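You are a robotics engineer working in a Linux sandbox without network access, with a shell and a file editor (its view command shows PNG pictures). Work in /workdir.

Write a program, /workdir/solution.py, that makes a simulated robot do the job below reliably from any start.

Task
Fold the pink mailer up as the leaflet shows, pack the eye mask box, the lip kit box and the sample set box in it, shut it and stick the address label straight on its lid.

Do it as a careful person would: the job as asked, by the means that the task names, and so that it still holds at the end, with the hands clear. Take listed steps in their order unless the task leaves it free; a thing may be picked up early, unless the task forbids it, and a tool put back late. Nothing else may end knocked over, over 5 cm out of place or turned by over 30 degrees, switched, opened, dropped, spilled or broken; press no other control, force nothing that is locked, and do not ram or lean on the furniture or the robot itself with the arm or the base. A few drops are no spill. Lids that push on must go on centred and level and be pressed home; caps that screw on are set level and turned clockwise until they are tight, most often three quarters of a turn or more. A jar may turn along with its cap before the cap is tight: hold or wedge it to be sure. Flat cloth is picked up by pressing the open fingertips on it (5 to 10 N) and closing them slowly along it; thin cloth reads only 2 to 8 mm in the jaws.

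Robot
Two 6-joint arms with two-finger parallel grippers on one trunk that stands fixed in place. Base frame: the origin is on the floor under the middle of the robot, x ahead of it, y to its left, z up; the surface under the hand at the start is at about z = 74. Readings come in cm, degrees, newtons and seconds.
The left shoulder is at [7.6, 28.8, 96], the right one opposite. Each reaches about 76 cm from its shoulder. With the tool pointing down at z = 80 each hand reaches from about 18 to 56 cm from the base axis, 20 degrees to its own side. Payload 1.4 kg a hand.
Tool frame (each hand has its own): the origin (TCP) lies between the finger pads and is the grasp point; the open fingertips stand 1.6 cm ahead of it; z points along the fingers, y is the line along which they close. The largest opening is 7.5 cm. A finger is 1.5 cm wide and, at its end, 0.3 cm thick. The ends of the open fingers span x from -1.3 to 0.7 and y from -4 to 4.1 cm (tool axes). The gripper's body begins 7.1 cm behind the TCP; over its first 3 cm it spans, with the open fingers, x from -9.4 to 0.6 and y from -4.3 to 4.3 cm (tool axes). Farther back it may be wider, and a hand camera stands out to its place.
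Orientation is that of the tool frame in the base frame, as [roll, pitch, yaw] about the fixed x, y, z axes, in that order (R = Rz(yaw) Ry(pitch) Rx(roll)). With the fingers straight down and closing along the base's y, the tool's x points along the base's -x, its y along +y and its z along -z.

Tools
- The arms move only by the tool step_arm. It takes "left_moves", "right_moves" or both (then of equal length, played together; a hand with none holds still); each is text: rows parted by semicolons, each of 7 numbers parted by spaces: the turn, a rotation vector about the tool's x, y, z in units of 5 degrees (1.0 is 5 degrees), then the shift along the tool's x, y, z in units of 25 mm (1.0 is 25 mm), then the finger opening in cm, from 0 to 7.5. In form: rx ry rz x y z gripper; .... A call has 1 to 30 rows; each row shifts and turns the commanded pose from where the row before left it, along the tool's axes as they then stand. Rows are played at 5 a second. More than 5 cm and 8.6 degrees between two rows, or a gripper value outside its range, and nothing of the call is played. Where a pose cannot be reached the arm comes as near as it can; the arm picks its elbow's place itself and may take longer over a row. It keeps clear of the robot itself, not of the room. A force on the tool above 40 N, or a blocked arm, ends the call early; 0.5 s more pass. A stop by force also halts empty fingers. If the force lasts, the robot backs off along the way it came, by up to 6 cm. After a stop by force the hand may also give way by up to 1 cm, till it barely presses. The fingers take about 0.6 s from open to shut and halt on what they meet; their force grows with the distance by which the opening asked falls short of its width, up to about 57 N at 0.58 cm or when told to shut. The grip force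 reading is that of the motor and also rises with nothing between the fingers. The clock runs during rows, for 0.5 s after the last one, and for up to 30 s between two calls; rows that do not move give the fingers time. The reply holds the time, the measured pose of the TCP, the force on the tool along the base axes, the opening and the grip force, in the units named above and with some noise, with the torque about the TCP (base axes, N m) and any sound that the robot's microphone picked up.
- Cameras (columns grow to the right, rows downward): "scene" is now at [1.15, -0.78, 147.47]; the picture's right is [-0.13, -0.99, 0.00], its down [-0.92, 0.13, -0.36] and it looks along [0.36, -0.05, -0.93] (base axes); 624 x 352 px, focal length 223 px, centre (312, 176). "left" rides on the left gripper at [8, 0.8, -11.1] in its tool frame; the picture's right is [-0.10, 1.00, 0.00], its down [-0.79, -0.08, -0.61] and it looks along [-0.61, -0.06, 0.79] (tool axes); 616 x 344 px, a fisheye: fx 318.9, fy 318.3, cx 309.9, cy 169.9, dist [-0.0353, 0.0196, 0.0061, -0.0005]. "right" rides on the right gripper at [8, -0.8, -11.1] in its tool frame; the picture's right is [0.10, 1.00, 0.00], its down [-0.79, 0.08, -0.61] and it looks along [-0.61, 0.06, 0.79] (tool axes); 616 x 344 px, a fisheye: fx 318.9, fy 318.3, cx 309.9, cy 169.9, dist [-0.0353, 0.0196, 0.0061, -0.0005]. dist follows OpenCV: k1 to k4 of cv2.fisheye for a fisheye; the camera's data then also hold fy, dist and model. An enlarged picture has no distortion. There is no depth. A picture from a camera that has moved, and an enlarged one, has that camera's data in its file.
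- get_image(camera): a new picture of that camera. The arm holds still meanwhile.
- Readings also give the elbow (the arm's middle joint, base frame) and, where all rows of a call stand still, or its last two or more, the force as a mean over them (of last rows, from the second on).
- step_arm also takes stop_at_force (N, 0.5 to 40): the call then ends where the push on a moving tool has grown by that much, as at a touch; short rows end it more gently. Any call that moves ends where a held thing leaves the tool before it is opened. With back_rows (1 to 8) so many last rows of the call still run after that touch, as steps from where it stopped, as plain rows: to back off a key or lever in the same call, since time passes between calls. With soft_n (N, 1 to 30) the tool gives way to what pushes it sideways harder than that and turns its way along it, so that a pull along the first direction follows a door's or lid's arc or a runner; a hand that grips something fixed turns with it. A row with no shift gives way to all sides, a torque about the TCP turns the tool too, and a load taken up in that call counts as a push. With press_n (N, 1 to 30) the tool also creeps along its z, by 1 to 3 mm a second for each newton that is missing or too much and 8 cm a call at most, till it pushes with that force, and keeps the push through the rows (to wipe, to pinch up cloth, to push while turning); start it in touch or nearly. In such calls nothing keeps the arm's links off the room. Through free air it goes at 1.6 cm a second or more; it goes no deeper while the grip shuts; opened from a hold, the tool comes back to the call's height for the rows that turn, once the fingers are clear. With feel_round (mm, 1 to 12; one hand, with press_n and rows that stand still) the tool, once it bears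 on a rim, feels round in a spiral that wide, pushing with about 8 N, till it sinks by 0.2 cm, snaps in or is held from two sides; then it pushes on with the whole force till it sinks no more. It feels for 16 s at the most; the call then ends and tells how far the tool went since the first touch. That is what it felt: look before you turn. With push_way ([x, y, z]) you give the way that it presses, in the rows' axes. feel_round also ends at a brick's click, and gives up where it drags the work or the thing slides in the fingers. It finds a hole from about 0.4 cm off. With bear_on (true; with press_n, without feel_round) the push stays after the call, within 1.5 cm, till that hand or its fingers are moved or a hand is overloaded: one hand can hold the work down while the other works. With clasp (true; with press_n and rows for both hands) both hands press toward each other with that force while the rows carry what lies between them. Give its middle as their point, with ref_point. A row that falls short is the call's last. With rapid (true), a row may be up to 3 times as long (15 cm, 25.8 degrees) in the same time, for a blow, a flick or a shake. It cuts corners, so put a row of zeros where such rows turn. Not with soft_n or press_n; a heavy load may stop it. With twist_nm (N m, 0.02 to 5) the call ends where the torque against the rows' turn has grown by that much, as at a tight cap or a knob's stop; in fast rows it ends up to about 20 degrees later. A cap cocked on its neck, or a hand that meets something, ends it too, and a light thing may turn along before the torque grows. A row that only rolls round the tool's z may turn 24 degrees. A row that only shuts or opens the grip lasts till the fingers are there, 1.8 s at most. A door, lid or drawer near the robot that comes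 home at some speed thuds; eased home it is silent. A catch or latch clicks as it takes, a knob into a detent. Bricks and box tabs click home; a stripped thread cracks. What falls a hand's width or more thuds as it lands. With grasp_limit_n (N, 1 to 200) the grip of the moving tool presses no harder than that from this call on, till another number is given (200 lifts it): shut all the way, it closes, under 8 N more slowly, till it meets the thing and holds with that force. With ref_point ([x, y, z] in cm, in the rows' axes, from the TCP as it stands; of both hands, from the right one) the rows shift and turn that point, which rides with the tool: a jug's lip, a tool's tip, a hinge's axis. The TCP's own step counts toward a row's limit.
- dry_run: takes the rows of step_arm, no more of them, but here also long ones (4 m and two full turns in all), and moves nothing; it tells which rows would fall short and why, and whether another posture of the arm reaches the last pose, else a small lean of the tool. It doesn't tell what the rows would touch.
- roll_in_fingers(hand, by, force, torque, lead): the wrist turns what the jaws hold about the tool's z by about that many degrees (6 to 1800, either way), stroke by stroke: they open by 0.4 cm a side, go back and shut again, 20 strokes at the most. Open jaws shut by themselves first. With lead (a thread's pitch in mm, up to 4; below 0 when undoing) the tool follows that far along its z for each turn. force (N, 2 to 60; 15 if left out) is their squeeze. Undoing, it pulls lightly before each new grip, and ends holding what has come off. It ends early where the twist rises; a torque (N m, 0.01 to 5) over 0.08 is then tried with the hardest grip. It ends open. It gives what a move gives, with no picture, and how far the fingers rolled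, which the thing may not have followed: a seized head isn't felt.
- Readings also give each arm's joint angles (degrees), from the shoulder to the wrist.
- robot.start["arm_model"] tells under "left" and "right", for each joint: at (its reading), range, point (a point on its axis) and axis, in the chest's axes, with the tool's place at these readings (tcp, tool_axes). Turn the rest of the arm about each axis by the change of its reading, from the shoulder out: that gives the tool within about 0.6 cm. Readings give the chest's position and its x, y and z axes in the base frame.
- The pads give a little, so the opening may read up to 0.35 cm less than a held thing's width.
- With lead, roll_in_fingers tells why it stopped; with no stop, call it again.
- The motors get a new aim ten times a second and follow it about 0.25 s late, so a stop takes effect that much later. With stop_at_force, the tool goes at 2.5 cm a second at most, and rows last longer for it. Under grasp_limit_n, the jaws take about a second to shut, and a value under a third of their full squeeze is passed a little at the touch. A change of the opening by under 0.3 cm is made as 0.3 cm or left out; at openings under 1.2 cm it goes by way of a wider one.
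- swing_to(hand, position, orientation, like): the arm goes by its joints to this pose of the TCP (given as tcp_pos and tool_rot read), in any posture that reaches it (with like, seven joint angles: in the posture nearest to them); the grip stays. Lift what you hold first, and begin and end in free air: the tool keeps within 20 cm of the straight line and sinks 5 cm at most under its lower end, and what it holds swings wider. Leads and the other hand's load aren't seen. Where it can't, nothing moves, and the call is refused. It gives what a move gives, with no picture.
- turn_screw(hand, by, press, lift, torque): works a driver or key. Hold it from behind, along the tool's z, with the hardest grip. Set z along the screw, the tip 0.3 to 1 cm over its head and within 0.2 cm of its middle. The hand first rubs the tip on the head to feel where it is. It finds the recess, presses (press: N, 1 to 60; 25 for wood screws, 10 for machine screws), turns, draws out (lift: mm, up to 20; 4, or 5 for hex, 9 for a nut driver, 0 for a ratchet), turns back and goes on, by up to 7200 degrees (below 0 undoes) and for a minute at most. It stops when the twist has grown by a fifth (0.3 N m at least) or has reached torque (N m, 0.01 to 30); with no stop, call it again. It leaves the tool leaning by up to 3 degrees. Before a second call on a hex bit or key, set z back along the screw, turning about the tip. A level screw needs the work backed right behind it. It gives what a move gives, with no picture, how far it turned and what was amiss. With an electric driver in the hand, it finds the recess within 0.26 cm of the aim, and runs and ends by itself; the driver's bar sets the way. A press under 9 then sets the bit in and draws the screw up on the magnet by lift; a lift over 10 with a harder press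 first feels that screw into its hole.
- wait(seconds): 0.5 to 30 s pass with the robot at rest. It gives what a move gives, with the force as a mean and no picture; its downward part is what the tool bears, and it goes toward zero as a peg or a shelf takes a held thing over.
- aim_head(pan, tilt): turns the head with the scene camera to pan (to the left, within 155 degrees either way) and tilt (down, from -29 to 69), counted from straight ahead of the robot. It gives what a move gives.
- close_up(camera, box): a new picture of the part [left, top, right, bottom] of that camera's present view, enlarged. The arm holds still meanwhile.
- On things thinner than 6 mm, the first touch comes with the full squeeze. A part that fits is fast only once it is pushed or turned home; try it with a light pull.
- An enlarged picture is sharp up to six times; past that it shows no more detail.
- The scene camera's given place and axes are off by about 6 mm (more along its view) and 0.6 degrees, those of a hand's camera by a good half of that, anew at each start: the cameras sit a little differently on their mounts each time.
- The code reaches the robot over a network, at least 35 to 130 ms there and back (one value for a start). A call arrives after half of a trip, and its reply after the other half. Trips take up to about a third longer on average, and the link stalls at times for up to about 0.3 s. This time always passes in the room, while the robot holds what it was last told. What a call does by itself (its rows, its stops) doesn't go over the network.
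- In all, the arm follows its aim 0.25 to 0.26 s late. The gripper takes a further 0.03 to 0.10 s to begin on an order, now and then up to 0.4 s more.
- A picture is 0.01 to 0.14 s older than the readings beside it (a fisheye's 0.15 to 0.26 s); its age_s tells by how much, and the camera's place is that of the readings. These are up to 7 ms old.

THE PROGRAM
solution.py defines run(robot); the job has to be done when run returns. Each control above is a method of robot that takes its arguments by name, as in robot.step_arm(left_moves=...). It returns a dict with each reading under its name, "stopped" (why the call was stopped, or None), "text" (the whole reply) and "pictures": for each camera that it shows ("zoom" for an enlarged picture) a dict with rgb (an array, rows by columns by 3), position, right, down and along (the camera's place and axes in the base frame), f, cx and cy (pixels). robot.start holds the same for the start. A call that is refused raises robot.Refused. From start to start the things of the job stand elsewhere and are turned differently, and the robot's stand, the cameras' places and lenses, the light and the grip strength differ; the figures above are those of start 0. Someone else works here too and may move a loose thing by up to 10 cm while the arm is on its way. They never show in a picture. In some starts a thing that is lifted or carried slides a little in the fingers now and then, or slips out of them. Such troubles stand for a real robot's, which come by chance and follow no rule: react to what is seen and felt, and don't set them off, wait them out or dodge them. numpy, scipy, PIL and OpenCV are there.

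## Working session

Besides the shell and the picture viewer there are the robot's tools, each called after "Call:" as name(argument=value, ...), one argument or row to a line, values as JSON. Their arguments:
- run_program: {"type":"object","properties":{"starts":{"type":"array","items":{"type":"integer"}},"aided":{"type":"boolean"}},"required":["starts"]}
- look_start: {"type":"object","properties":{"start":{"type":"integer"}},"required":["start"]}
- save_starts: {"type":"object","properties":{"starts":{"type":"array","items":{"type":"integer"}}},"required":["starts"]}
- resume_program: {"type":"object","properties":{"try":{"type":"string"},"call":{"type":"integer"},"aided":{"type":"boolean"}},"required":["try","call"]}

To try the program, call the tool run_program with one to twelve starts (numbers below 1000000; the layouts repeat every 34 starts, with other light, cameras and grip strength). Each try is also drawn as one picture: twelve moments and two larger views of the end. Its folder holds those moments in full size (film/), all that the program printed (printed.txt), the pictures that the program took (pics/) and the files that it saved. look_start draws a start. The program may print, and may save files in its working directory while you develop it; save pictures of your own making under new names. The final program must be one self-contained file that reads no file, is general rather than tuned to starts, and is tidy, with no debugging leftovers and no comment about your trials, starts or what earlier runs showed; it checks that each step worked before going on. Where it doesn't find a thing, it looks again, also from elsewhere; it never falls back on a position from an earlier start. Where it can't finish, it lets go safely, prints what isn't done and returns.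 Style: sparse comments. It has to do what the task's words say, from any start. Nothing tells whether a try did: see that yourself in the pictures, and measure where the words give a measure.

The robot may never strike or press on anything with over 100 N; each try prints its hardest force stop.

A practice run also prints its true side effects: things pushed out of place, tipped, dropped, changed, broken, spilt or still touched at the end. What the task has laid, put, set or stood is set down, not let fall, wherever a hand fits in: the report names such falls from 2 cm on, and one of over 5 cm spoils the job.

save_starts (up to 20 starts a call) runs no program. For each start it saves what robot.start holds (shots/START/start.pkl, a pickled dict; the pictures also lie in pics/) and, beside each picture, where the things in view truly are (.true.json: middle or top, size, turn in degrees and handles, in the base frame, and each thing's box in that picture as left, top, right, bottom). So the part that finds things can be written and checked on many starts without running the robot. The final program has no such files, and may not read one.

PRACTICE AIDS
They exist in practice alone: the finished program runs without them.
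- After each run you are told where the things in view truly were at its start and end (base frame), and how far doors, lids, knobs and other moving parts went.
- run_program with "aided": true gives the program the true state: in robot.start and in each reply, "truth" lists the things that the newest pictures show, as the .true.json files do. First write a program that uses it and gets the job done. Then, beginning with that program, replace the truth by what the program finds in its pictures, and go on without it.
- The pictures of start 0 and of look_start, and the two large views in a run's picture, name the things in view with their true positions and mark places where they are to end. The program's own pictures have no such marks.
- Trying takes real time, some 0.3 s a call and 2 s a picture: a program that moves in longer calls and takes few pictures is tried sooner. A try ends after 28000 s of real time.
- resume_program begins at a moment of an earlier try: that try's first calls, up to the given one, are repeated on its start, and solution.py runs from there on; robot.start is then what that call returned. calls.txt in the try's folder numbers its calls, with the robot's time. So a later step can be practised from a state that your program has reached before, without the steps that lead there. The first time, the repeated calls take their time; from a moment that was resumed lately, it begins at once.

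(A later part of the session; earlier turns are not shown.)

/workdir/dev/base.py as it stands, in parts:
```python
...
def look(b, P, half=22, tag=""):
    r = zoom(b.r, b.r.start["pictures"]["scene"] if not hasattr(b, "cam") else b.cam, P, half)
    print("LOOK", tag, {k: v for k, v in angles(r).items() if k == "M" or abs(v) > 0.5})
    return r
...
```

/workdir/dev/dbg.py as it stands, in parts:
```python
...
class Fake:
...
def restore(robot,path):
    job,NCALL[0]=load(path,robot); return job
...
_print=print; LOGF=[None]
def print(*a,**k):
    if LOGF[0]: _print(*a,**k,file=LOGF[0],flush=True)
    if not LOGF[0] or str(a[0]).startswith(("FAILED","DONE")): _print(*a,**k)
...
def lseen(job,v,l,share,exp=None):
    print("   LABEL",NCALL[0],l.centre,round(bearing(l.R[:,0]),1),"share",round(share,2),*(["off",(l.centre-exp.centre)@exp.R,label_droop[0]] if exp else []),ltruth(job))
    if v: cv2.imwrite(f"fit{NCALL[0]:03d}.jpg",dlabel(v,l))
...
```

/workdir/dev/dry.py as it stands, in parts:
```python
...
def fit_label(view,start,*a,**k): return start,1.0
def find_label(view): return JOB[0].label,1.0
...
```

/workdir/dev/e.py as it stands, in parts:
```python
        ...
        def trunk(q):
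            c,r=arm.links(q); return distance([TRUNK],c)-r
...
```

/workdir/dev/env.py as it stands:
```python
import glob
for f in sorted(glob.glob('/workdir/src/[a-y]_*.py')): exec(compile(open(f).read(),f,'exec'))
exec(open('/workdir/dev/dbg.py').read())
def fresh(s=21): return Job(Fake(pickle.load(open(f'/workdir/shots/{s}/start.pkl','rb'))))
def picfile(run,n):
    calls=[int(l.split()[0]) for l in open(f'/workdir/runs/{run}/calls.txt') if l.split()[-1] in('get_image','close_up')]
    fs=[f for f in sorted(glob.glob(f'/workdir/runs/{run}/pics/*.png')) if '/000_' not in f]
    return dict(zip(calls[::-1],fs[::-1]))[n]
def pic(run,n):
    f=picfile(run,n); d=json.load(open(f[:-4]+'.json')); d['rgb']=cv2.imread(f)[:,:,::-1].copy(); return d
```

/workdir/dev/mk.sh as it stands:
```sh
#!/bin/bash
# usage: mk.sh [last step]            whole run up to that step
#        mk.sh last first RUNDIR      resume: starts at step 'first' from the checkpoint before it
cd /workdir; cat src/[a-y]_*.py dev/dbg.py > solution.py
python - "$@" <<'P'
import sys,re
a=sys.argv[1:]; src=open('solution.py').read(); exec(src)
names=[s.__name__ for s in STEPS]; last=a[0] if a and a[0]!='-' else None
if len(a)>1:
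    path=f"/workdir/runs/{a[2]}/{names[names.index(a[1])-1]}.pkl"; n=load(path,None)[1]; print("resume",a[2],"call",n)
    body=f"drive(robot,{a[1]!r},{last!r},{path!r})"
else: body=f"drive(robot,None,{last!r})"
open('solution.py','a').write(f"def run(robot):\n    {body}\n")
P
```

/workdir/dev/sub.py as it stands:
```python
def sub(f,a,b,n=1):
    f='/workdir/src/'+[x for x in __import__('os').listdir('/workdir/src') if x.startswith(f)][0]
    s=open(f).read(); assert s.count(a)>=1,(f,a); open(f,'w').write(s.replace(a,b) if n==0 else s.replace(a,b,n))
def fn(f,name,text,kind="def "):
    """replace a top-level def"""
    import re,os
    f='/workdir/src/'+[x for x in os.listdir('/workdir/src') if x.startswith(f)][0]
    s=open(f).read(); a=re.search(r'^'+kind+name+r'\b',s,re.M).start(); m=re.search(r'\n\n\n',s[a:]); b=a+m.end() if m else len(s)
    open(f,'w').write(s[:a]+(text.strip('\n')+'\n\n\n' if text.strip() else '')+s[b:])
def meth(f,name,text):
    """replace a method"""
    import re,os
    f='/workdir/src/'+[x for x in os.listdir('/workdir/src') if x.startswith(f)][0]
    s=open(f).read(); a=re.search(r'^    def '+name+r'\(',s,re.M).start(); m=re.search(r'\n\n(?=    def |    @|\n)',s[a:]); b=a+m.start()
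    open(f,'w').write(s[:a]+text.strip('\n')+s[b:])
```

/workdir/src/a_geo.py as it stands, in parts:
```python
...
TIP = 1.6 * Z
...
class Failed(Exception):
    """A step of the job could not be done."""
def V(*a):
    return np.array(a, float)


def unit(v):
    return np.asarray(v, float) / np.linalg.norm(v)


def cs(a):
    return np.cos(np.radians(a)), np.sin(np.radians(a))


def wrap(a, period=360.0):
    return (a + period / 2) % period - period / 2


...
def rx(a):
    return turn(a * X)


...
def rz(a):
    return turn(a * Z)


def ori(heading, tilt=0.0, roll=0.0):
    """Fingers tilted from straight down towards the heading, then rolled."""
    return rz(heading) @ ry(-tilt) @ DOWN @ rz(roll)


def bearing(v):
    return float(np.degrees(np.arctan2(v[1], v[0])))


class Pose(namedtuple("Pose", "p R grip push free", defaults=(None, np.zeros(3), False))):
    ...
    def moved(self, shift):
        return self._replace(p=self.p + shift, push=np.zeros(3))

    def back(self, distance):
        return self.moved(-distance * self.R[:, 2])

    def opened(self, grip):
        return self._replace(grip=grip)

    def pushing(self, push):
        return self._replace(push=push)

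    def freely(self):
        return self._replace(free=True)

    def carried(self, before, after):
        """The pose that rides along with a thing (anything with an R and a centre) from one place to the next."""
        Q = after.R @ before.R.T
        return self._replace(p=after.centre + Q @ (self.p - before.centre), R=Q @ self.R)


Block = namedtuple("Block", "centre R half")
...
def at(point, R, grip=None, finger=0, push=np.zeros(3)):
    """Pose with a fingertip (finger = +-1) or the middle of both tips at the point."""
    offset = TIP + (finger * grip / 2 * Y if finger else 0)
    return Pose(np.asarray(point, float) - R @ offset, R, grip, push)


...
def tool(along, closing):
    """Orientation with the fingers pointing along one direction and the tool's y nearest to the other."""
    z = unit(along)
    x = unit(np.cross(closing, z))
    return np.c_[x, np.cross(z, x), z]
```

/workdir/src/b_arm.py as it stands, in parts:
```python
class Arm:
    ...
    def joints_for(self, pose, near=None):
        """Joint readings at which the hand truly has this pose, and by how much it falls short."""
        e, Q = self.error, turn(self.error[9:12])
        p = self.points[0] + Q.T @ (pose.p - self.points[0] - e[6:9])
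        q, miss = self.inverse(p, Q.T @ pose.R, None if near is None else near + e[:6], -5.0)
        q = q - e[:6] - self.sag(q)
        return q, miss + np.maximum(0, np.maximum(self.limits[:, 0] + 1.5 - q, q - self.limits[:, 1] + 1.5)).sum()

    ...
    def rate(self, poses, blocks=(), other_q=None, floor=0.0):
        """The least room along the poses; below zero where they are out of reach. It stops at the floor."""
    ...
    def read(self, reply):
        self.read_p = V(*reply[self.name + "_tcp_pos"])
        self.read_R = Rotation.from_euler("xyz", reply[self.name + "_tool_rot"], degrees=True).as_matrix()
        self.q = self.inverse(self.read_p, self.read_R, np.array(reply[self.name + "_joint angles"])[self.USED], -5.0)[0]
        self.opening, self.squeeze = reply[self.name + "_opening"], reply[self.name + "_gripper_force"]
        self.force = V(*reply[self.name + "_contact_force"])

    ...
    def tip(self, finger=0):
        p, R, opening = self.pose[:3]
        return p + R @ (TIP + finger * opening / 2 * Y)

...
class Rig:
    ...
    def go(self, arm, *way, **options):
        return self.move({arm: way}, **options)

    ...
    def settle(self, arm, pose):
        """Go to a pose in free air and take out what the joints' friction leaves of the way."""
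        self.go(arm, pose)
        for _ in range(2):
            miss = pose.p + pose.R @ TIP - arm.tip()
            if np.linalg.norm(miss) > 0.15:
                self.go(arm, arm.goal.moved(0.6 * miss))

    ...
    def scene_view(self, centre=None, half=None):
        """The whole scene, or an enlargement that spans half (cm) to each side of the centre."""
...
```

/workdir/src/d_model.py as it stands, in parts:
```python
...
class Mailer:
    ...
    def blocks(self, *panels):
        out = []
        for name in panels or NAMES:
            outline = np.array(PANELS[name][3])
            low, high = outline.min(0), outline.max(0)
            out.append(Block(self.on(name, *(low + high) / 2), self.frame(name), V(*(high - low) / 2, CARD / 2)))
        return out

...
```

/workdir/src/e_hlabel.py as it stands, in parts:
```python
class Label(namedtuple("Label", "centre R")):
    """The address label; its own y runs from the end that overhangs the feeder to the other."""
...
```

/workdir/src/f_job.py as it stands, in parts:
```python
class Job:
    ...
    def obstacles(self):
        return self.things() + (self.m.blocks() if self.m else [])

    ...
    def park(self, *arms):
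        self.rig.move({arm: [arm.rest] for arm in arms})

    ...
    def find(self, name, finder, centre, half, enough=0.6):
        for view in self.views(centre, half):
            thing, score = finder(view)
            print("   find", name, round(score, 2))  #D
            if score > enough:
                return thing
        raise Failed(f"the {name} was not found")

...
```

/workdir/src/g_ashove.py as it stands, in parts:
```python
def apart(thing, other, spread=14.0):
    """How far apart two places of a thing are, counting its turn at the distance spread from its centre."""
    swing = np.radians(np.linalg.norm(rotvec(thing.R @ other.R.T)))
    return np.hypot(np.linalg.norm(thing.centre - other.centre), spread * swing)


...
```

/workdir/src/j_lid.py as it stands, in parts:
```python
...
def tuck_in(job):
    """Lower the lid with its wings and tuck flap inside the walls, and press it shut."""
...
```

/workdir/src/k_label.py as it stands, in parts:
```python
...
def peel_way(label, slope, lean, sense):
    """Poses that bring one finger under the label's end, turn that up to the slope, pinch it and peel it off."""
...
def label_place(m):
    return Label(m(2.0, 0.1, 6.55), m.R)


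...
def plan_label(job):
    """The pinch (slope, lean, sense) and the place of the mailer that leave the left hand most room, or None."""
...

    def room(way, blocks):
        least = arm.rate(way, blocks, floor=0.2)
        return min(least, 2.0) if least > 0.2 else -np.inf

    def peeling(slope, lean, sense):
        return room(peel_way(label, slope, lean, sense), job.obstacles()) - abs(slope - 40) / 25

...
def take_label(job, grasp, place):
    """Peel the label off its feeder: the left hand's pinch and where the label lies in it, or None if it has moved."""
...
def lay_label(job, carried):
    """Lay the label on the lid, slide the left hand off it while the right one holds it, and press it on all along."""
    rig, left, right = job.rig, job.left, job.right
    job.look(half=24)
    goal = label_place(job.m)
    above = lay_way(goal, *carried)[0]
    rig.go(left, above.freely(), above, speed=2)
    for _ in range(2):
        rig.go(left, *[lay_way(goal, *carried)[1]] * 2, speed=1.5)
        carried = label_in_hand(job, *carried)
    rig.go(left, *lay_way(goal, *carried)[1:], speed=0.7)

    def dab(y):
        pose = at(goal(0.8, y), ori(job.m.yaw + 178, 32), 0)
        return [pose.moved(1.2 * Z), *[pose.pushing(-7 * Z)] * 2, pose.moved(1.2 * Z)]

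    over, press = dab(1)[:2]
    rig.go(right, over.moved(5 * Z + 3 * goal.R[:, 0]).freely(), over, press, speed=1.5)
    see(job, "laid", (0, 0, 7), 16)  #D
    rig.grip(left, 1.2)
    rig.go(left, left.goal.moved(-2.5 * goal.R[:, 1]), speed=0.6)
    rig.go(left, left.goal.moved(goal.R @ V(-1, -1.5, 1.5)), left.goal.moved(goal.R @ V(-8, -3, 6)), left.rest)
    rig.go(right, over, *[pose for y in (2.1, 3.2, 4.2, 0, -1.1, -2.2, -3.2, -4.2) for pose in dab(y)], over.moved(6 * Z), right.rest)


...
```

View /workdir/runs/098_start0/film.png

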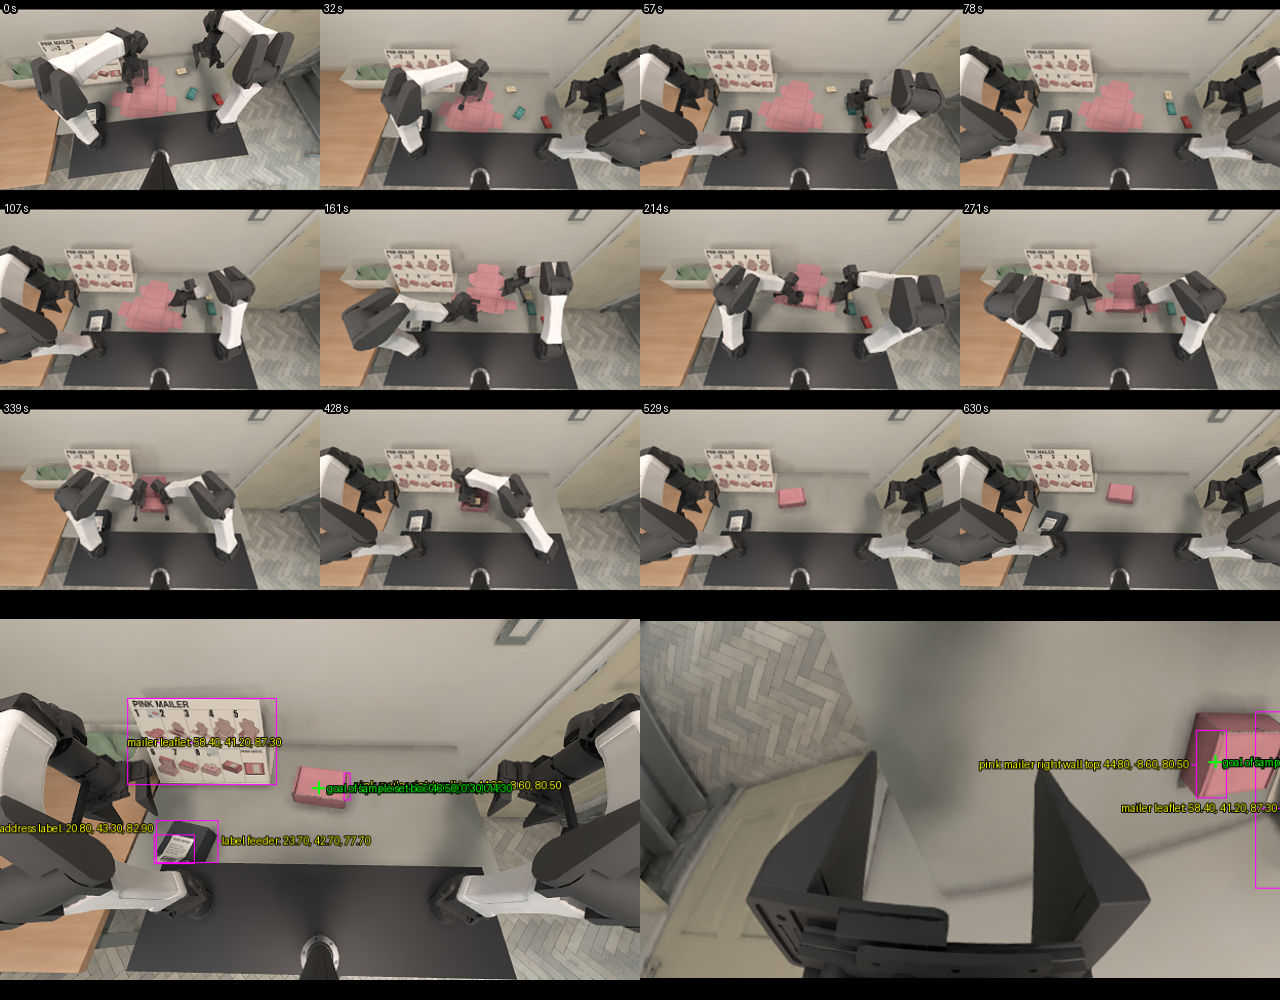

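```bash
cd /workdir && cat > /tmp/ed.py <<'P'
exec(open('/workdir/dev/sub.py').read())
fn('k_','nudge_feeder','''
def nudge_feeder(job):
    """Push the feeder 3 cm aside with both fingertips, so that its label turns away from the trunk."""
    rig, arm, feeder, aside = job.rig, job.left, job.label.blocks[0], unit(V(2, 3, 0))
    places = [Block(feeder.centre + 3.4 * t * aside, rz(-23 * t) @ feeder.R, None) for t in np.linspace(0, 1, 9)]

    def way(tilt, lean, sense):
        c, s = cs(tilt)
        touch = at(feeder.centre + feeder.R @ V(6.3, -1.7, 0), feeder.R @ rx(-lean) @ tool(V(-s, 0, -c), sense * Y), 6)
        return [touch.back(4).moved(4 * Z), touch.back(3), *[touch.carried(feeder, place) for place in places]]

    def room(poses):
        return min(arm.rate(poses, job.leaflet + job.m.blocks()), 1.5)

    best = max((way(tilt, lean, sense) for tilt in (40, 30) for lean in (0, 10, 20, 30) for sense in (1, -1)), key=room)
    if room(best) < 0:
        return
    rig.go(arm, best[0].freely(), best[1], speed=1.5)
    force = 2.0
    for pose in best[2:]:
        while force < 24:
            rig.go(arm, pose.pushing(force * aside), speed=0.5)
            print("   nudge", force, arm.tip() - pose.p - pose.R @ TIP, arm.force)  #D
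            if (pose.p + pose.R @ TIP - arm.tip())[1] < 0.45:
                break
            force += 1
    rig.go(arm, arm.pose.opened(6), arm.pose.opened(6).back(4).moved(3 * Z), arm.rest)
''')
P
python /tmp/ed.py; cat > /tmp/t.py <<'P'
exec(open('/workdir/dev/env.py').read())
job=restore(Fake(None),"/workdir/runs/095_start0/tuck_in.pkl")
L=Label(V(21.9,38.6,81.5),rz(-83)); c=L(0,3.55)
for dx,dy,a in ((1.9,2.8,-23),(1.0,3,-19),(0.3,3.3,-19),(1.9,2.4,-17),(1,2.5,-15)):
    Q=rz(a); job.label=Label(c+V(dx,dy,0)+Q@(L.centre-c),Q@L.R); t=time.time()
    _print((dx,dy,a),end=' '); r=plan_label(job); _print('' if r else None,round(time.time()-t))
P
python /tmp/t.py; dev/mk.sh - stick_label 095_start0
```

```text
(1.9, 2.8, -23)    plan 2.3 (40, 24, -1) [47.  0.] -100
 2
(1.0, 3, -19)    plan 1.7 (40, 24, -1) [47.  0.] -100
 1
(0.3, 3.3, -19)    plan 1.6 (40, 24, -1) [47.  0.] -100
 1
(1.9, 2.4, -17)    plan 1.5 (68, 24, -1) [47.  0.] -100
 1
(1, 2.5, -15)    plan 0.6 (68, 24, -1) [47.  0.] -100
 1
resume 095_start0 call 260
```

Call:
resume_program(
  try="095_start0",
  call=260,
  aided=true,
)

```text
start 0: the program ran to its end; ended at 937 s after 271 calls; force stops 0; side effects: none; picture: runs/099_start0/film.png
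truly, at the start (base frame, cm): pink mailer middle [30.8, 7.3, 74.1], turned -103.0 degrees; eye mask box middle [32.4, -26.6, 74.8], turned 145.0 degrees; pink mailer inside top [31.2, 7.2, 74.3], turned -103.0 degrees; lip kit box middle [26.0, -43.5, 74.8], turned -168.0 degrees; sample set box middle [51.3, -22.8, 74.8], turned -83.0 degrees; address label middle [21.4, 38.8, 81.5], turned -83.0 degrees; pink mailer back wall middle [39.7, 5.3, 74.1], turned to -0.0 degrees (shut 90.0, open 0.0); pink mailer front wall middle [22.0, 9.2, 74.1], turned to 0.0 degrees (shut 90.0, open 0.0); pink mailer left outer wall middle [33.5, 19.5, 74.1], turned to -0.0 degrees (shut 90.0, open 0.0); pink mailer right outer wall middle [28.1, -4.9, 74.1], turned to -0.0 degrees (shut 90.0, open 0.0); pink mailer left back ear middle [42.1, 16.7, 74.1], turned to 0.0 degrees (shut 90.0, open 0.0); pink mailer right back ear middle [37.0, -6.0, 74.1], turned to 0.0 degrees (shut 90.0, open 0.0); pink mailer left front ear middle [24.7, 20.6, 74.1], turned to -0.0 degrees (shut 90.0, open 0.0); pink mailer left wall top middle [34.3, 22.9, 74.1], turned to 0.0 degrees (shut 90.0, open 0.0); pink mailer right front ear middle [19.6, -2.1, 74.1], turned to -0.0 degrees (shut 90.0, open 0.0); pink mailer lid middle [48.4, 3.4, 74.1], turned to -0.0 degrees (shut 90.0, open 0.0)
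truly, at the end (base frame, cm): pink mailer middle [45.6, 0.6, 74.1], turned -99.0 degrees; pink mailer inside top [46.0, 0.5, 74.3], turned -99.0 degrees; address label middle [23.1, 43.0, 81.5], turned -82.0 degrees; label feeder middle [26.6, 43.5, 77.7], turned -82.0 degrees; mailer leaflet middle [58.4, 41.2, 87.3], turned -90.0 degrees; pink mailer right wall top middle [44.3, -8.4, 80.5], turned to 82.0 degrees (shut 90.0, open 0.0)
truly, parts that move: pink mailer back wall turns from 90 (shut) to 0 (open) degrees: -0 at the start, -0 to 91.1 on the way, 90.8 at the end; pink mailer front wall turns from 90 (shut) to 0 (open) degrees: 0 at the start, 0 to 89.4 on the way, 89.4 at the end; pink mailer left outer wall turns from 90 (shut) to 0 (open) degrees: -0 at the start, -0 to 90.4 on the way, 89.6 at the end; pink mailer right outer wall turns from 90 (shut) to 0 (open) degrees: -0 at the start, -0 to 90.4 on the way, 89.6 at the end; pink mailer left back ear turns from 90 (shut) to 0 (open) degrees: 0 at the start, 0 to 0 on the way, 0 at the end; pink mailer right back ear turns from 90 (shut) to 0 (open) degrees: 0 at the start, 0 to 0 on the way, 0 at the end; pink mailer left front ear turns from 90 (shut) to 0 (open) degrees: -0 at the start, -0 to 89.5 on the way, 89.5 at the end; pink mailer left wall top turns from 90 (shut) to 0 (open) degrees: 0 at the start, 0 to 82.1 on the way, 82.1 at the end
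FAILED stick_label Failed('the label could not be taken') call 530 ['drive:2483', 'stick_label:2394']
```

```bash
cd /workdir && cut -c1-230 runs/099_start0/log.txt | grep -v "NOTE" | head -60; grep -c NOTE runs/099_start0/log.txt; grep NOTE runs/099_start0/log.txt | head -5 | cut -c1-200
```

```text
STEP stick_label
   find address label 0.88
   nudge 2.0 [ 1.21 -0.05  0.26] [ 1.  -6.5  7.5]
   nudge 2.0 [ 1.34 -0.61  0.3 ] [ 1.5 -7.   5. ]
   nudge 3.0 [ 1.43 -0.66  0.33] [ 1.5 -7.6  2.1]
   nudge 4.0 [ 1.5  -0.65  0.3 ] [ 0.1 -8.5  6.5]
   nudge 5.0 [ 1.55 -0.65  0.3 ] [-1.  -9.2  3.7]
   nudge 6.0 [ 1.53 -0.62  0.32] [-4.4 -9.1  2. ]
   nudge 7.0 [ 1.55 -0.6   0.34] [ -2.6 -11.3   5.4]
   nudge 8.0 [ 1.58 -0.61  0.33] [ -3.2 -11.    4.9]
   nudge 9.0 [ 1.64 -0.62  0.32] [ -4.  -12.9   5.9]
   nudge 10.0 [ 1.68 -0.59  0.34] [ -4.9 -12.1   5.6]
   nudge 11.0 [ 1.71 -0.56  0.34] [ -6.2 -14.4   2.8]
   nudge 12.0 [ 1.76 -0.54  0.34] [ -7.7 -14.9   3.9]
   nudge 13.0 [ 2.   -0.37  0.42] [ -5.8 -15.5   5.9]
   nudge 13.0 [ 2.53 -0.56  0.66] [ -4.2 -17.8   8.6]
   nudge 14.0 [ 2.79 -0.35  0.77] [ -3.3 -15.7   8.6]
   nudge 14.0 [ 3.08 -0.62  0.89] [ -4.4 -18.4   8.8]
   nudge 15.0 [ 3.32 -0.36  0.97] [ -4.5 -18.3   9.5]
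   nudge 15.0 [ 3.78 -0.41  1.11] [ -4.  -18.8  10.5]
   nudge 15.0 [ 4.26 -0.42  1.33] [ -4.7 -16.7   9. ]
   nudge 15.0 [ 4.76 -0.33  1.51] [ -2.8 -19.7  13. ]
   nudge 15.0 [ 5.19 -0.32  1.7 ] [ -5.4 -20.8  12.2]
   nudge 15.0 [ 5.73 -0.04  1.92] [ -4.  -18.2  10.1]
   find address label 0.95
   plan 0.3 (68, 24, -1) [47.  0.] -100
   LOOK 292 (46.6,-0.0,-98) moved [-0.4 -0. ] 2 share 0.66/119 err [ 0.54 -0.35] 0 z0.0 tilt0  | 
   LABEL 294 [24.31 43.42 82.08] -82.4 share 0.95 [([23.1, 43.0, 81.5], -82.0, 0)]
   LABEL 299 [24.41 43.41 82.  ] -83.1 share 0.92 [([23.1, 43.0, 81.5], -82.0, 0)]
   PEEK 310 under M=([46.1,0.3,74.1],-98.0,0) topR=81.9
   PEEK 315 peeled M=([46.1,0.3,74.1],-98.0,0) topR=81.9
   LOOK 316 (46.6,-0.0,-98) moved [-0.  0.] -0 share 0.66/119 err [ 0.54 -0.33] 0 z0.0 tilt0  | 
   LABEL 320 [48.3  -2.12 84.17] -98.3 share 0.23 off [-0.    1.66  0.24] [ 0.    1.66  0.07 -1.26 -2.79] [([23.1, 43.0, 81.5], -82.0, 0)]
   box [-0.   -0.22  0.  ] 0.6348467959579409
   LABEL 322 [47.94 -2.01 85.09] -99.2 share 0.3 off [-0.    0.73  0.64] [ 0.    0.76  0.18 -2.44 -7.58] [([23.1, 43.0, 81.5], -82.0, 0)]
   box [-0.07 -0.18 -0.  ] 0.5643268223413997
   LABEL 324 [48.53 -2.14 84.24] -97.8 share 0.22 off [-0.    1.76  0.43] [ 0.    1.77  0.2  -0.65 -3.72] [([23.1, 43.0, 81.5], -82.0, 0)]
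   box [-0.02 -0.19 -0.  ] 0.6792546347006692
   LABEL 326 [48.35 -2.1  84.45] -97.7 share 0.33 off [0.   1.44 0.41] [ 0.    1.45  0.11  0.01 -4.92] [([23.1, 43.0, 81.5], -82.0, 0)]
   box [-0.05 -0.11 -0.  ] 0.2698198161527472
   LABEL 328 [47.03 -1.96 85.1 ] -97.6 share 0.0 off [0. 0. 0.] [ 0.    1.45  0.11  0.01 -4.92] [([23.1, 43.0, 81.5], -82.0, 0)]
   box [-0.01 -0.1  -0.  ] 0.3323666308608608
   LABEL 331 [48.11 -2.13 84.48] -92.1 share 0.16 off [0.   1.25 0.29] [ 0.    1.26  0.08  7.3  -3.52] [([23.1, 43.0, 81.5], -82.0, 0)]
   box [ 0.02 -0.14  0.  ] 0.42551372697687384
   LABEL 333 [47.99 -2.11 85.15] -99.0 share 0.28 off [-0.    0.68  0.68] [ 0.    0.72  0.19 -1.96 -8.06] [([23.1, 43.0, 81.5], -82.0, 0)]
   box [ 0.02 -0.1  -0.  ] 0.43064604716725796
   LABEL 335 [48.33 -3.31 84.38] -97.5 share 0.23 off [1.19 1.68 0.55] [ 1.19  1.69  0.26 -1.02 -4.64] [([23.1, 43.0, 81.5], -82.0, 0)]
   box [ 0.   -0.29 -0.  ] 1.2124554412293662
   LABEL 337 [48.37 -2.07 84.43] -97.8 share 0.33 off [-0.    1.46  0.41] [ 0.    1.47  0.11 -0.09 -4.89] [([23.1, 43.0, 81.5], -82.0, 0)]
   box [-0.08 -0.12 -0.  ] 0.22460309532777956
   LABEL 339 [46.99 -1.93 85.1 ] -97.5 share 0.0 off [0. 0. 0.] [ 0.    1.47  0.11 -0.09 -4.89] [([23.1, 43.0, 81.5], -82.0, 0)]
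   box [-0.04 -0.15 -0.  ] 0.43265722926368255
   SEE 342 laid M=([46.0,0.4,74.1],-98.0,0) back=91.1 earFR=89.7 front=89.2 innerL=97.2 innerR=97.4 lid=91.2 outerL=89.6 outerR=89.6 topL=82.1 topR=81.9 wingL=103 wingR=103.1
   LOOK 349 (46.5,0.0,-98) moved [-0.2  0.1] 0 share 0.66/119 err [ 0.48 -0.38] 0 z0.0 tilt0 lid=95 | 
   LABEL 350 [44.89 -1.78 80.58] -97.2 share 0.22 off [ 0.   -1.43 -0.  ] [ 0.   -1.43 -0.    0.71 -0.  ] [([23.1, 43.0, 81.5], -82.0, 0)]
   find address label 0.95
   plan 1.4 (68, 24, -1) [46.48  0.02] -98
   LABEL 354 [24.32 43.43 82.07] -82.4 share 0.94 [([23.1, 43.0, 81.5], -82.0, 0)]
   LABEL 359 [24.4  43.35 82.01] -83.1 share 0.92 [([23.1, 43.0, 81.5], -82.0, 0)]
   PEEK 370 under M=([46.0,0.4,74.1],-98.0,0) earFL=89.5 front~=89 topR=81.9
30
   NOTE 295 left hand out of reach, approached as far as the arm can: row 2 (row 2: the arm would meet the robot's body; short by 0.9 cm and 0.0 degrees)
   NOTE 297 left hand out of reach, approached as far as the arm can: row 1 (row 1: the arm would meet the robot's body; short by 0.7 cm and 1.0 degrees)
   NOTE 300 left hand out of reach, approached as far as the arm can: row 1 (row 1: the arm would meet the robot's body; short by 0.5 cm and 1.0 degrees)
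   NOTE 302 left hand out of reach, approached as far as the arm can: row 1 (row 1: the arm would meet the robot's body; short by 0.9 cm and 1.0 degrees)
   NOTE 304 left hand out of reach, approached as far as the arm can: row 1 (row 1: the arm would meet the robot's body; short by 1.5 cm and 1.0 degrees)
```

```bash
cd /workdir && cat > /tmp/ed.py <<'P'
exec(open('/workdir/dev/sub.py').read())
fn('k_','nudge_feeder','''
def turn_feeder(job, side):
    """Turn the feeder by about 35 degrees with a fingertip near the front of that side; False if out of reach."""
    rig, arm, place, tips = job.rig, job.left, job.label.blocks[0], []
    for _ in range(10):
        tips.append(place.centre + place.R @ V(6.3 * side, -4.2, 0))
        place = Block(place.centre - side * (0.34 * place.R[:, 0] - 0.08 * X), rz(-4 * side) @ place.R, None)

    def way(tilt, lean, roll):
        R = job.label.R @ rx(-lean) @ ori(90 + 90 * side, tilt, roll)
        near = at(tips[0] + 2 * side * job.label.R[:, 0], R, 0)
        return [near.back(3).moved(4 * Z), near, *[at(tip, R, 0) for tip in tips]]

    def room(poses):
        return min(arm.rate(poses, job.leaflet + job.m.blocks()), 1.5)

    best = max((way(tilt, lean, roll) for tilt in (30, 20) for lean in (0, 15, 30, -15) for roll in (0, 90, -90)), key=room)
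    print("   turn", room(best), best[0].R[:, 2], best[0].R[:, 1])  #D
    if room(best) < 0:
        return False
    rig.go(arm, best[0].freely(), best[1], speed=1.5)
    rig.settle(arm, best[1])
    push = np.zeros(3)
    for pose, tip in zip(best[2:], tips):
        for _ in range(10):
            rig.go(arm, pose.pushing(push), speed=0.5)
            print("   nudge", push, arm.tip() - tip, arm.force)  #D
            push = np.clip(push + 2 * (tip - arm.tip()), -18, 18)
            if np.linalg.norm(tip - arm.tip()) < 0.7:
                break
    rig.go(arm, arm.pose.opened(0), arm.pose.opened(0).back(5).moved(3 * Z), arm.rest)
    return True
''')
fn('k_','stick_label','''
def label_is_on(job):
    job.look(dict(lid=4), half=24)
    view = job.rig.scene_view(label_place(job.m).centre, 16)
    label, share = fit_label(view, label_place(job.m))
    lseen(job, view, label, share, label_place(job.m))  #D
    if share > 0.5 and abs(wrap(bearing(label.R[:, 0]) - job.m.yaw)) > 8:
        raise Failed("the label lies askew")
    return share > 0.5


def stick_label(job):
    """Where the label points too closely at the trunk, its feeder is turned for the peeling and turned back after it."""
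    turned = False
    for _ in range(5):
        job.label = job.find("address label", find_label, job.label.centre, 30, 0.72)
        job.park(job.left, job.right)
        plan = plan_label(job)
        if not plan and not turned:
            turned = turn_feeder(job, 1)
        carried = plan and take_label(job, *plan)
        if carried:
            lay_label(job, carried)
            if label_is_on(job):
                if turned:
                    turn_feeder(job, -1)
                return
    raise Failed("the label could not be taken")
''')
P
python /tmp/ed.py; cat > /tmp/t.py <<'P'
exec(open('/workdir/dev/env.py').read())
job=restore(Fake(None),"/workdir/runs/095_start0/tuck_in.pkl")
L=job.label; c=L(0,3.55)
def go(arm,*w,**k): raise KeyError
job.rig.go=go
try: turn_feeder(job,1)
except KeyError: pass
for dx,dy,a in ((1.2,3,-36),(0.3,3,-30),(1,3.3,-42)):
    Q=rz(a); job.label=Label(c+V(dx,dy,0)+Q@(L.centre-c),Q@L.R); t=time.time()
    _print((dx,dy,a),end=' '); r=plan_label(job); _print(job.left.rate(peel_way(job.label,*r[0])))
    try: turn_feeder(job,-1)
    except KeyError: pass
for s,l in ((12,(23.9,45.1,-78)),(11,(25.1,46.1,-114)),(28,(27.3,39.9,-120)),(31,(28.3,40.9,-98)),(3,(29.7,32.4,-87)),(33,(29.3,39.5,-58))):
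    job.label=Label(V(l[0]+1,l[1],81.5),rz(l[2])); r=plan_label(job); _print(s,r and job.left.rate(peel_way(job.label,*r[0])))
P
python /tmp/t.py; dev/mk.sh - stick_label 095_start0
```

```text
   turn 1.5 [-0.47  0.46 -0.75] [-0.86 -0.08  0.5 ]
(1.2, 3, -36)    plan 3.2 (40, 12, -1) [47.  0.] -100
2.445484069767185
   turn 1.5 [-0.18 -0.29 -0.94] [-0.48 -0.81  0.34]
(0.3, 3, -30)    plan 2.9 (40, 12, -1) [47.  0.] -100
1.6695327167364473
   turn 1.5 [-0.01 -0.55 -0.84] [-0.48 -0.73  0.48]
(1, 3.3, -42)    plan 3.1 (40, 0, -1) [42. -2.] -115
3.1745216031255126
   turn 1.5 [-0.21 -0.27 -0.94] [-0.57 -0.75  0.34]
   plan 1.7 (60, 24, -1) [47.  0.] -100
12 1.8693269711300662
   plan 3.2 (40, 12, -1) [47.  0.] -100
11 3.5270452296238233
   plan 3.2 (40, 12, -1) [47.  0.] -100
28 2.638071736945502
   plan 2.4 (60, 12, -1) [47.  0.] -100
31 3.1328692893210937
   plan 2.8 (68, -12, 1) [42.96  6.49] -82
3 2.623592217242655
   plan 3.2 (60, -12, 1) [42.96  6.49] -82
33 3.654396189675803
resume 095_start0 call 260
```

```bash
cd /workdir && cat > /tmp/ed.py <<'P'
exec(open('/workdir/dev/sub.py').read())
sub('k_','''    def room(way, blocks):
        least = arm.rate(way, blocks, floor=0.2)
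        return min(least, 2.0) if least > 0.2 else -np.inf
''','''    def room(way, blocks, floor=0.2):
        least = arm.rate(way, blocks, floor=floor)
        return min(least, 2.0) if least > floor else -np.inf
''')
sub('k_','job.obstacles()) - abs(slope - 40) / 25','job.obstacles(), 0.8) - abs(slope - 40) / 25')
sub('k_','''    rig.go(left, above.freely(), above, speed=2)
''','''    rig.go(left, above.freely(), above, speed=2)
    if find_label(rig.scene_view(job.label.centre, 30))[1] > 0.72:
        job.park(left)
        return
''')
P
python /tmp/ed.py; dev/mk.sh - stick_label 095_start0
```

```text
resume 095_start0 call 260
```

Call:
resume_program(
  try="095_start0",
  call=260,
  aided=true,
)

```text
start 0: the program ran to its end; ended at 615 s after 60 calls; force stops 0; side effects: parcel label is still touched; picture: runs/100_start0/film.png
truly, at the start (base frame, cm): pink mailer middle [30.8, 7.3, 74.1], turned -103.0 degrees; eye mask box middle [32.4, -26.6, 74.8], turned 145.0 degrees; pink mailer inside top [31.2, 7.2, 74.3], turned -103.0 degrees; lip kit box middle [26.0, -43.5, 74.8], turned -168.0 degrees; sample set box middle [51.3, -22.8, 74.8], turned -83.0 degrees; address label middle [21.4, 38.8, 81.5], turned -83.0 degrees; pink mailer back wall middle [39.7, 5.3, 74.1], turned to -0.0 degrees (shut 90.0, open 0.0); pink mailer front wall middle [22.0, 9.2, 74.1], turned to 0.0 degrees (shut 90.0, open 0.0); pink mailer left outer wall middle [33.5, 19.5, 74.1], turned to -0.0 degrees (shut 90.0, open 0.0); pink mailer right outer wall middle [28.1, -4.9, 74.1], turned to -0.0 degrees (shut 90.0, open 0.0); pink mailer left back ear middle [42.1, 16.7, 74.1], turned to 0.0 degrees (shut 90.0, open 0.0); pink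 mailer right back ear middle [37.0, -6.0, 74.1], turned to 0.0 degrees (shut 90.0, open 0.0); pink mailer left front ear middle [24.7, 20.6, 74.1], turned to -0.0 degrees (shut 90.0, open 0.0); pink mailer left wall top middle [34.3, 22.9, 74.1], turned to 0.0 degrees (shut 90.0, open 0.0); pink mailer right front ear middle [19.6, -2.1, 74.1], turned to -0.0 degrees (shut 90.0, open 0.0); pink mailer lid middle [48.4, 3.4, 74.1], turned to -0.0 degrees (shut 90.0, open 0.0)
truly, at the end (base frame, cm): pink mailer middle [41.7, -2.0, 74.1], turned -109.0 degrees; pink mailer inside top [42.1, -2.1, 74.3], turned -109.0 degrees; address label middle [20.9, 45.4, 82.8], turned -99.0 degrees; label feeder middle [24.0, 44.9, 77.7], turned -99.0 degrees; pink mailer right wall top middle [38.7, -10.5, 80.5], turned to 82.1 degrees (shut 90.0, open 0.0); pink mailer right outer wall middle [38.6, -10.8, 77.3], turned to 89.6 degrees (shut 90.0, open 0.0); pink mailer right front ear middle [35.6, -9.4, 77.2], turned to 89.8 degrees (shut 90.0, open 0.0); pink mailer right inner wall middle [38.9, -10.1, 77.4], turned to 97.2 degrees (shut 90.0, open 0.0); pink mailer right lid wing middle [39.3, -9.3, 77.9], turned to 103.1 degrees (shut 90.0, open 0.0)
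truly, parts that move: pink mailer back wall turns from 90 (shut) to 0 (open) degrees: -0 at the start, -0 to 90.9 on the way, 90.9 at the end; pink mailer front wall turns from 90 (shut) to 0 (open) degrees: 0 at the start, 0 to 89.4 on the way, 89.4 at the end; pink mailer left outer wall turns from 90 (shut) to 0 (open) degrees: -0 at the start, -0 to 90.4 on the way, 90.4 at the end; pink mailer right outer wall turns from 90 (shut) to 0 (open) degrees: -0 at the start, -0 to 90.4 on the way, 89.6 at the end; pink mailer left back ear turns from 90 (shut) to 0 (open) degrees: 0 at the start, 0 to 0 on the way, 0 at the end; pink mailer right back ear turns from 90 (shut) to 0 (open) degrees: 0 at the start, 0 to 0 on the way, 0 at the end; pink mailer left front ear turns from 90 (shut) to 0 (open) degrees: -0 at the start, -0 to -0 on the way, -0 at the end; pink mailer left wall top turns from 90 (shut) to 0 (open) degrees: 0 at the start, 0 to 82.1 on the way, 82.1 at the end
FAILED stick_label Failed('the left hand cannot reach [12. 50. 95.]') call 319 ['take_label:2325', 'go:434', 'move:402', 'plan:307']
```

```bash
cd /workdir && cut -c1-160 runs/100_start0/log.txt | head -60; ls runs/100_start0/pics | tail -30 | tr '\n' ' '
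```

```text
STEP stick_label
   find address label 0.88
   turn 1.5 [-0.47  0.46 -0.75] [-0.86 -0.08  0.5 ]
   nudge [0. 0. 0.] [-0.19 -0.65 -0.03] [ 2.4 -5.2  2.9]
   nudge [0.38 1.3  0.06] [ 0.31 -1.27 -0.02] [ 0.6 -8.5  3.1]
   nudge [-0.23  3.84  0.09] [ 0.26 -1.25  0.  ] [  1.9 -12.2   1.2]
   nudge [-0.75  6.33  0.09] [ 0.27 -1.19  0.03] [  3.4 -13.1   6.1]
   nudge [-1.29  8.72  0.03] [-0.03 -0.41  0.37] [  2.4 -14.1   4.4]
   nudge [-1.23  9.55 -0.71] [ 0.09 -0.33  0.59] [  3.5 -16.2   5.1]
   nudge [-1.41 10.21 -1.88] [ 0.09 -0.24  0.79] [  5.  -17.1  13. ]
   nudge [-1.59 10.69 -3.45] [ 0.11 -0.24  0.78] [  4.5 -17.4  11.1]
   nudge [-1.81 11.16 -5.01] [ 0.14 -0.23  0.74] [  4.3 -19.8  10.3]
   nudge [-2.1  11.62 -6.48] [ 0.19 -0.22  0.71] [  3.3 -16.7  15.4]
   nudge [-2.47 12.05 -7.9 ] [ 0.21 -0.21  0.65] [  3.6 -20.6  16.5]
   nudge [-2.9  12.47 -9.21] [ 0.14 -0.21  0.63] [  3.4 -18.6  20.3]
   nudge [ -3.18  12.88 -10.47] [ 0.34 -0.93  0.64] [  6.2 -23.3  18. ]
   nudge [ -3.86  14.75 -11.75] [ 0.37 -0.91  0.63] [  5.7 -26.8  20.2]
   nudge [ -4.6   16.57 -13.01] [-0.02  0.85  0.62] [  1.4 -15.5  12.8]
   nudge [ -4.55  14.87 -14.26] [-0.45  1.43  0.62] [  1.8 -14.3  16.1]
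   nudge [ -3.64  12.01 -15.49] [-0.4   1.36  0.59] [  1.1 -10.3  17.8]
   nudge [ -2.83   9.28 -16.67] [-0.4   1.29  0.53] [-0.2 -8.3 18.9]
   nudge [ -2.04   6.71 -17.73] [ 0.79  0.57 -0.67] [-3.7 -5.2  9.8]
   nudge [ -3.63   5.57 -16.39] [ 1.06  0.42 -0.93] [ 2.3 -6.8 11.1]
   nudge [ -5.74   4.73 -14.54] [ 0.01  0.3  -1.04] [ 1.1 -2.9  5.7]
   nudge [ -5.76   4.12 -12.45] [-0.03  0.26 -1.01] [ 1.8 -1.1  2.6]
   nudge [ -5.69   3.6  -10.42] [ 0.12 -0.54 -0.93] [ 3.9 -8.8  4.6]
   nudge [-5.93  4.68 -8.56] [ 0.09 -0.5  -0.9 ] [ 3.8 -9.3  3.6]
   nudge [-6.11  5.68 -6.76] [-0.04 -0.37 -0.74] [  5.4 -10.2   0.2]
   nudge [-6.03  6.42 -5.28] [-0.48  0.11 -0.19] [ 5.8 -8.8  3.5]
   nudge [-5.07  6.2  -4.89] [-0.5  -0.5  -0.03] [  4.3 -13.5   5.5]
   nudge [-4.06  7.2  -4.83] [-0.45 -0.5  -0.05] [  1.7 -12.6   2.8]
   nudge [-3.16  8.21 -4.72] [-0.64 -0.54  0.13] [  2.4 -14.1   5.7]
   nudge [-1.87  9.3  -4.99] [-0.57 -0.57  0.09] [  0.5 -15.3   4.4]
   nudge [-0.73 10.43 -5.18] [-0.42 -0.47  0.06] [ -1.2 -15.8   3.5]
   nudge [ 0.12 11.36 -5.3 ] [-0.25  0.43  0.08] [ -2.3 -10.9   2.4]
   nudge [ 0.62 10.5  -5.47] [-0.26 -0.35  0.1 ] [ -0.4 -18.6   9.3]
   find address label 0.63
   find address label 0.84
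   plan 3.1 (40, 0, -1) [42. -2.] -115
   LOOK 308 (42.3,-2.3,-110) moved [ 0.3 -0.3] 5 share 0.53/91 err [ 0.57 -0.26] -1 z0.0 tilt0  | front~=89
   LABEL 310 [22.5  46.72 81.7 ] -100.1 share 0.41 [([20.9, 45.4, 83.0], -99.0, 32)]
   LABEL 312 [26.57 47.86 79.97] -99.9 share 0.41 [([20.9, 45.4, 83.0], -99.0, 32)]
   find address label 0.66
   find address label 0.88
   plan 3.7 (40, 12, -1) [42.27 -2.26] -110
   LABEL 319 [24.14 46.56 80.69] -100.8 share 0.53 [([20.9, 45.4, 82.8], -99.0, 8)]
FAILED stick_label Failed('the left hand cannot reach [12. 50. 95.]') call 319 ['take_label:2325', 'go:434', 'move:402', 'plan:307']
SAVED failed call 319 t None
   SEE 320 failed M=([41.7,-2.0,74.1],-109.0,0) earFR=89.8 front~=89 innerR=97.2 outerR=89.6 topR=82.1 wingR=103.1
301_zoom.json 301_zoom.png 302_zoom.json 302_zoom.png 343_zoom.json 343_zoom.png 345_zoom.json 345_zoom.png 351_zoom.json 351_zoom.png 353_left.json 353_left.png 355_left.json 355_left.png 357_zoom.json 357_zoom.png 359_zoom.json 359_zoom.png 362_left.json 362_left.png 363_zoom.json 363_zoom.png 
```

```bash
cd /workdir && cat > /tmp/ed.py <<'P'
exec(open('/workdir/dev/sub.py').read())
fn('k_','turn_feeder','''
def slide_feeder(job, far):
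    """Slide the feeder that far away from the trunk (back if negative) with a fingertip beside the label."""
    rig, arm, away = job.rig, job.left, np.sign(far)

    def way(lean, tilt):
        place, R, poses = job.label.blocks[0], job.label.R @ rx(-lean) @ ori(180, tilt, 180), []
        for _ in range(int(abs(far) / 0.7) + 1):
            poses.append(at(place.centre + place.R @ V(4.9, -6.4 * away, 1.6), R, 0))
            place = Block(place.centre + 0.7 * away * place.R[:, 1], rz(2.5 * away) @ place.R, None)
        beside = poses[0].moved(job.label.R @ V(2.5, -0.9 * away, 0))
        return [beside.back(7), beside, poses[0].moved(-0.9 * away * job.label.R[:, 1]), *poses]

    def room(option):
        return min(arm.rate(way(*option), job.leaflet + job.m.blocks()), 1.5)

    best = max(((lean, tilt) for lean in (10, 18, 26) for tilt in (0, 12)), key=room)
    print("   slide", room(best), best)  #D
    if room(best) < 0:
        return False
    poses, force = way(*best), 2.0
    rig.go(arm, poses[0].freely(), *poses[1:3], speed=1.5)
    for pose in poses[3:]:
        while force < 24:
            rig.go(arm, pose.pushing(force * away * X), speed=0.5)
            print("   nudge", force, arm.tip() - pose.p - pose.R @ TIP, arm.force)  #D
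            if away * (pose.p + pose.R @ TIP - arm.tip())[0] < 0.6:
                break
            force += 1.5
    rig.go(arm, arm.pose.opened(0), arm.pose.opened(0).moved(-away * X).back(7), arm.rest)
    return True
''')
sub('k_','its feeder is turned for the peeling and turned back after it','its feeder is drawn away for the peeling and put back')
sub('k_','turned = turn_feeder(job, 1)','turned = slide_feeder(job, 7)')
sub('k_','turn_feeder(job, -1)','slide_feeder(job, 1.5 - apart(job.label.blocks[0], home, 0))')
sub('k_','    turned = False\n','    home = None\n')
sub('k_','''        if not plan and not turned:
            turned = slide_feeder(job, 7)
''','''        if not plan and not home and slide_feeder(job, 7):
            home = job.label.blocks[0]
''')
sub('k_','if turned:','if home:')
P
python /tmp/ed.py; cat > /tmp/t.py <<'P'
exec(open('/workdir/dev/env.py').read())
job=restore(Fake(None),"/workdir/runs/095_start0/tuck_in.pkl")
def go(arm,*w,**k): _print([(p.p+p.R@TIP).round(1) for p in w],w[0].R[:,0],w[0].R[:,2],arm.joints_for(w[-1])[0]); raise KeyError
job.rig.go=go
for off in (0,-1,-2):
  L=Label(V(22.4+off,38.4,81.5),rz(-84)); c=L(0,3.55); job.label=L
  try: slide_feeder(job,7)
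  except KeyError: pass
  for dx,dy,a in ((6.6,2.2,25),(5.5,1,15)):
    Q=rz(a); job.label=Label(c+V(dx,dy,0)+Q@(L.centre-c),Q@L.R); t=time.time()
    _print((dx,dy,a),end=' '); r=plan_label(job); _print(r and job.left.rate(peel_way(job.label,*r[0])))
    try: slide_feeder(job,-5.5)
    except KeyError: pass
P
python /tmp/t.py; dev/mk.sh - stick_label 095_start0
```

```text
   slide 0.7063425323309951 (26, 0)
[array([22.5, 31. , 85.6]), array([19.4, 30.6, 79.4]), array([19.2, 33.1, 79.4])] [-0.1   0.99  0.  ] [-0.44 -0.05 -0.9 ] [ -0.63  14.87 139.38  55.18  85.13 -81.67]
(6.6, 2.2, 25)    plan 3.2 (60, -12, 1) [42.96  6.49] -82
2.983100042223479
   slide 1.5 (10, 0)
[array([43.6, 39. , 86.2]), array([42.6, 38.4, 79.4]), array([41.3, 40.5, 79.4])] [-0.52  0.86  0.  ] [-0.15 -0.09 -0.98] [-13.33  42.56  87.48  62.35  84.86 -68.85]
(5.5, 1, 15)    plan 2.8 (68, -12, 1) [42.96  6.49] -82
2.455169569759837
   slide 1.5 (10, 0)
[array([42. , 35.9, 86.2]), array([40.9, 35.5, 79.4]), array([40. , 37.8, 79.4])] [-0.36  0.93  0.  ] [-0.16 -0.06 -0.98] [ -8.74  38.06  95.44  59.19  85.75 -74.19]
   slide -0.022228706520786456 (26, 0)
(6.6, 2.2, 25)    plan 3.2 (60, -12, 1) [42.96  6.49] -82
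2.33157408772729
   slide 1.5 (10, 0)
[array([42.6, 39. , 86.2]), array([41.6, 38.4, 79.4]), array([40.3, 40.5, 79.4])] [-0.52  0.86  0.  ] [-0.15 -0.09 -0.98] [-13.63  40.63  90.95  60.86  84.91 -69.14]
(5.5, 1, 15)    plan 2.7 (68, -12, 1) [42.96  6.49] -82
1.8199281932048355
   slide 1.5 (10, 0)
[array([41. , 35.9, 86.2]), array([39.9, 35.5, 79.4]), array([39. , 37.8, 79.4])] [-0.36  0.93  0.  ] [-0.16 -0.06 -0.98] [ -8.94  36.2   98.68  57.84  85.78 -74.38]
   slide -1.0350780367398058 (26, 0)
(6.6, 2.2, 25)    plan 2.9 (60, -12, 1) [42.96  6.49] -82
1.6990701812311688
   slide 1.5 (10, 0)
[array([41.6, 39. , 86.2]), array([40.6, 38.4, 79.4]), array([39.3, 40.5, 79.4])] [-0.52  0.86  0.  ] [-0.15 -0.09 -0.98] [-13.94  38.74  94.29  59.46  84.96 -69.45]
(5.5, 1, 15)    plan 2.3 (68, -24, 1) [42.96  6.49] -82
2.2844635510528954
   slide 1.5 (10, 0)
[array([40. , 35.9, 86.2]), array([38.9, 35.5, 79.4]), array([38. , 37.8, 79.4])] [-0.36  0.93  0.  ] [-0.16 -0.06 -0.98] [ -9.14  34.38 101.81  56.57  85.81 -74.59]
resume 095_start0 call 260
```

```bash
cd /workdir && cat > /tmp/t.py <<'P'
exec(open('/workdir/dev/env.py').read())
job=restore(Fake(None),"/workdir/runs/095_start0/tuck_in.pkl"); job.left.error*=0
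print(job.table)
L=Label(V(21.4,38.8,81.5),rz(-83)); c=L(0,3.55)
for a in (-30,-15,0,15,30):
  _print('a',a)
  for dy in (8,4,0,-4,-8):
    row=[]
    for dx in (0,2,4,6):
        Q=rz(a); job.label=l=Label(c+V(dx,dy,0)+Q@(L.centre-c),Q@L.R)
        row.append(max(job.left.rate(peel_way(l,s,sense*lean,sense),job.obstacles(),floor=-1) for s in (28,40,50,60,68) for lean in (0,12,-12,24,-24,36,-36,48) for sense in (1,-1)))
    _print('  dy',dy,np.round(row,1))
P
python /tmp/t.py
```

```text
Block(centre=array([42.5,  3. , 73. ]), R=array([[1., 0., 0.],
       [0., 1., 0.],
       [0., 0., 1.]]), half=array([27.5, 59.5,  1. ]))
a -30
  dy 8 [3.2 3.2 3.7 3.7]
  dy 4 [2.6 2.7 3.2 3.2]
  dy 0 [1.1 2.  2.6 3. ]
  dy -4 [0.5 1.5 2.  2.6]
  dy -8 [-0.2  0.7  1.8  2.6]
a -15
  dy 8 [2.7 3.2 3.2 3.7]
  dy 4 [1.9 2.3 2.6 3.2]
  dy 0 [-0.3  0.8  2.   3. ]
  dy -4 [-1.   0.   1.5  3. ]
  dy -8 [-1.  -0.1  1.4  2.6]
a 0
  dy 8 [2.6 2.6 3.2 3.6]
  dy 4 [0.5 1.1 2.  2.7]
  dy 0 [-1.1 -0.2  1.   2.3]
  dy -4 [-1.2 -0.4  1.2  2. ]
  dy -8 [-1.1 -0.2  1.4  2.3]
a 15
  dy 8 [1.6 2.  2.4 3.2]
  dy 4 [-0.2  0.9  2.   2.1]
  dy 0 [-0.3  1.3  2.   2.6]
  dy -4 [-0.5  1.1  2.6  2.6]
  dy -8 [-1.   0.5  1.7  2.8]
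a 30
  dy 8 [1.8 2.1 2.6 3.2]
  dy 4 [1.7 2.4 2.6 3. ]
  dy 0 [0.3 1.6 2.6 3.2]
  dy -4 [-0.2  0.7  2.   2.7]
  dy -8 [0.5 1.  2.  2.6]
```

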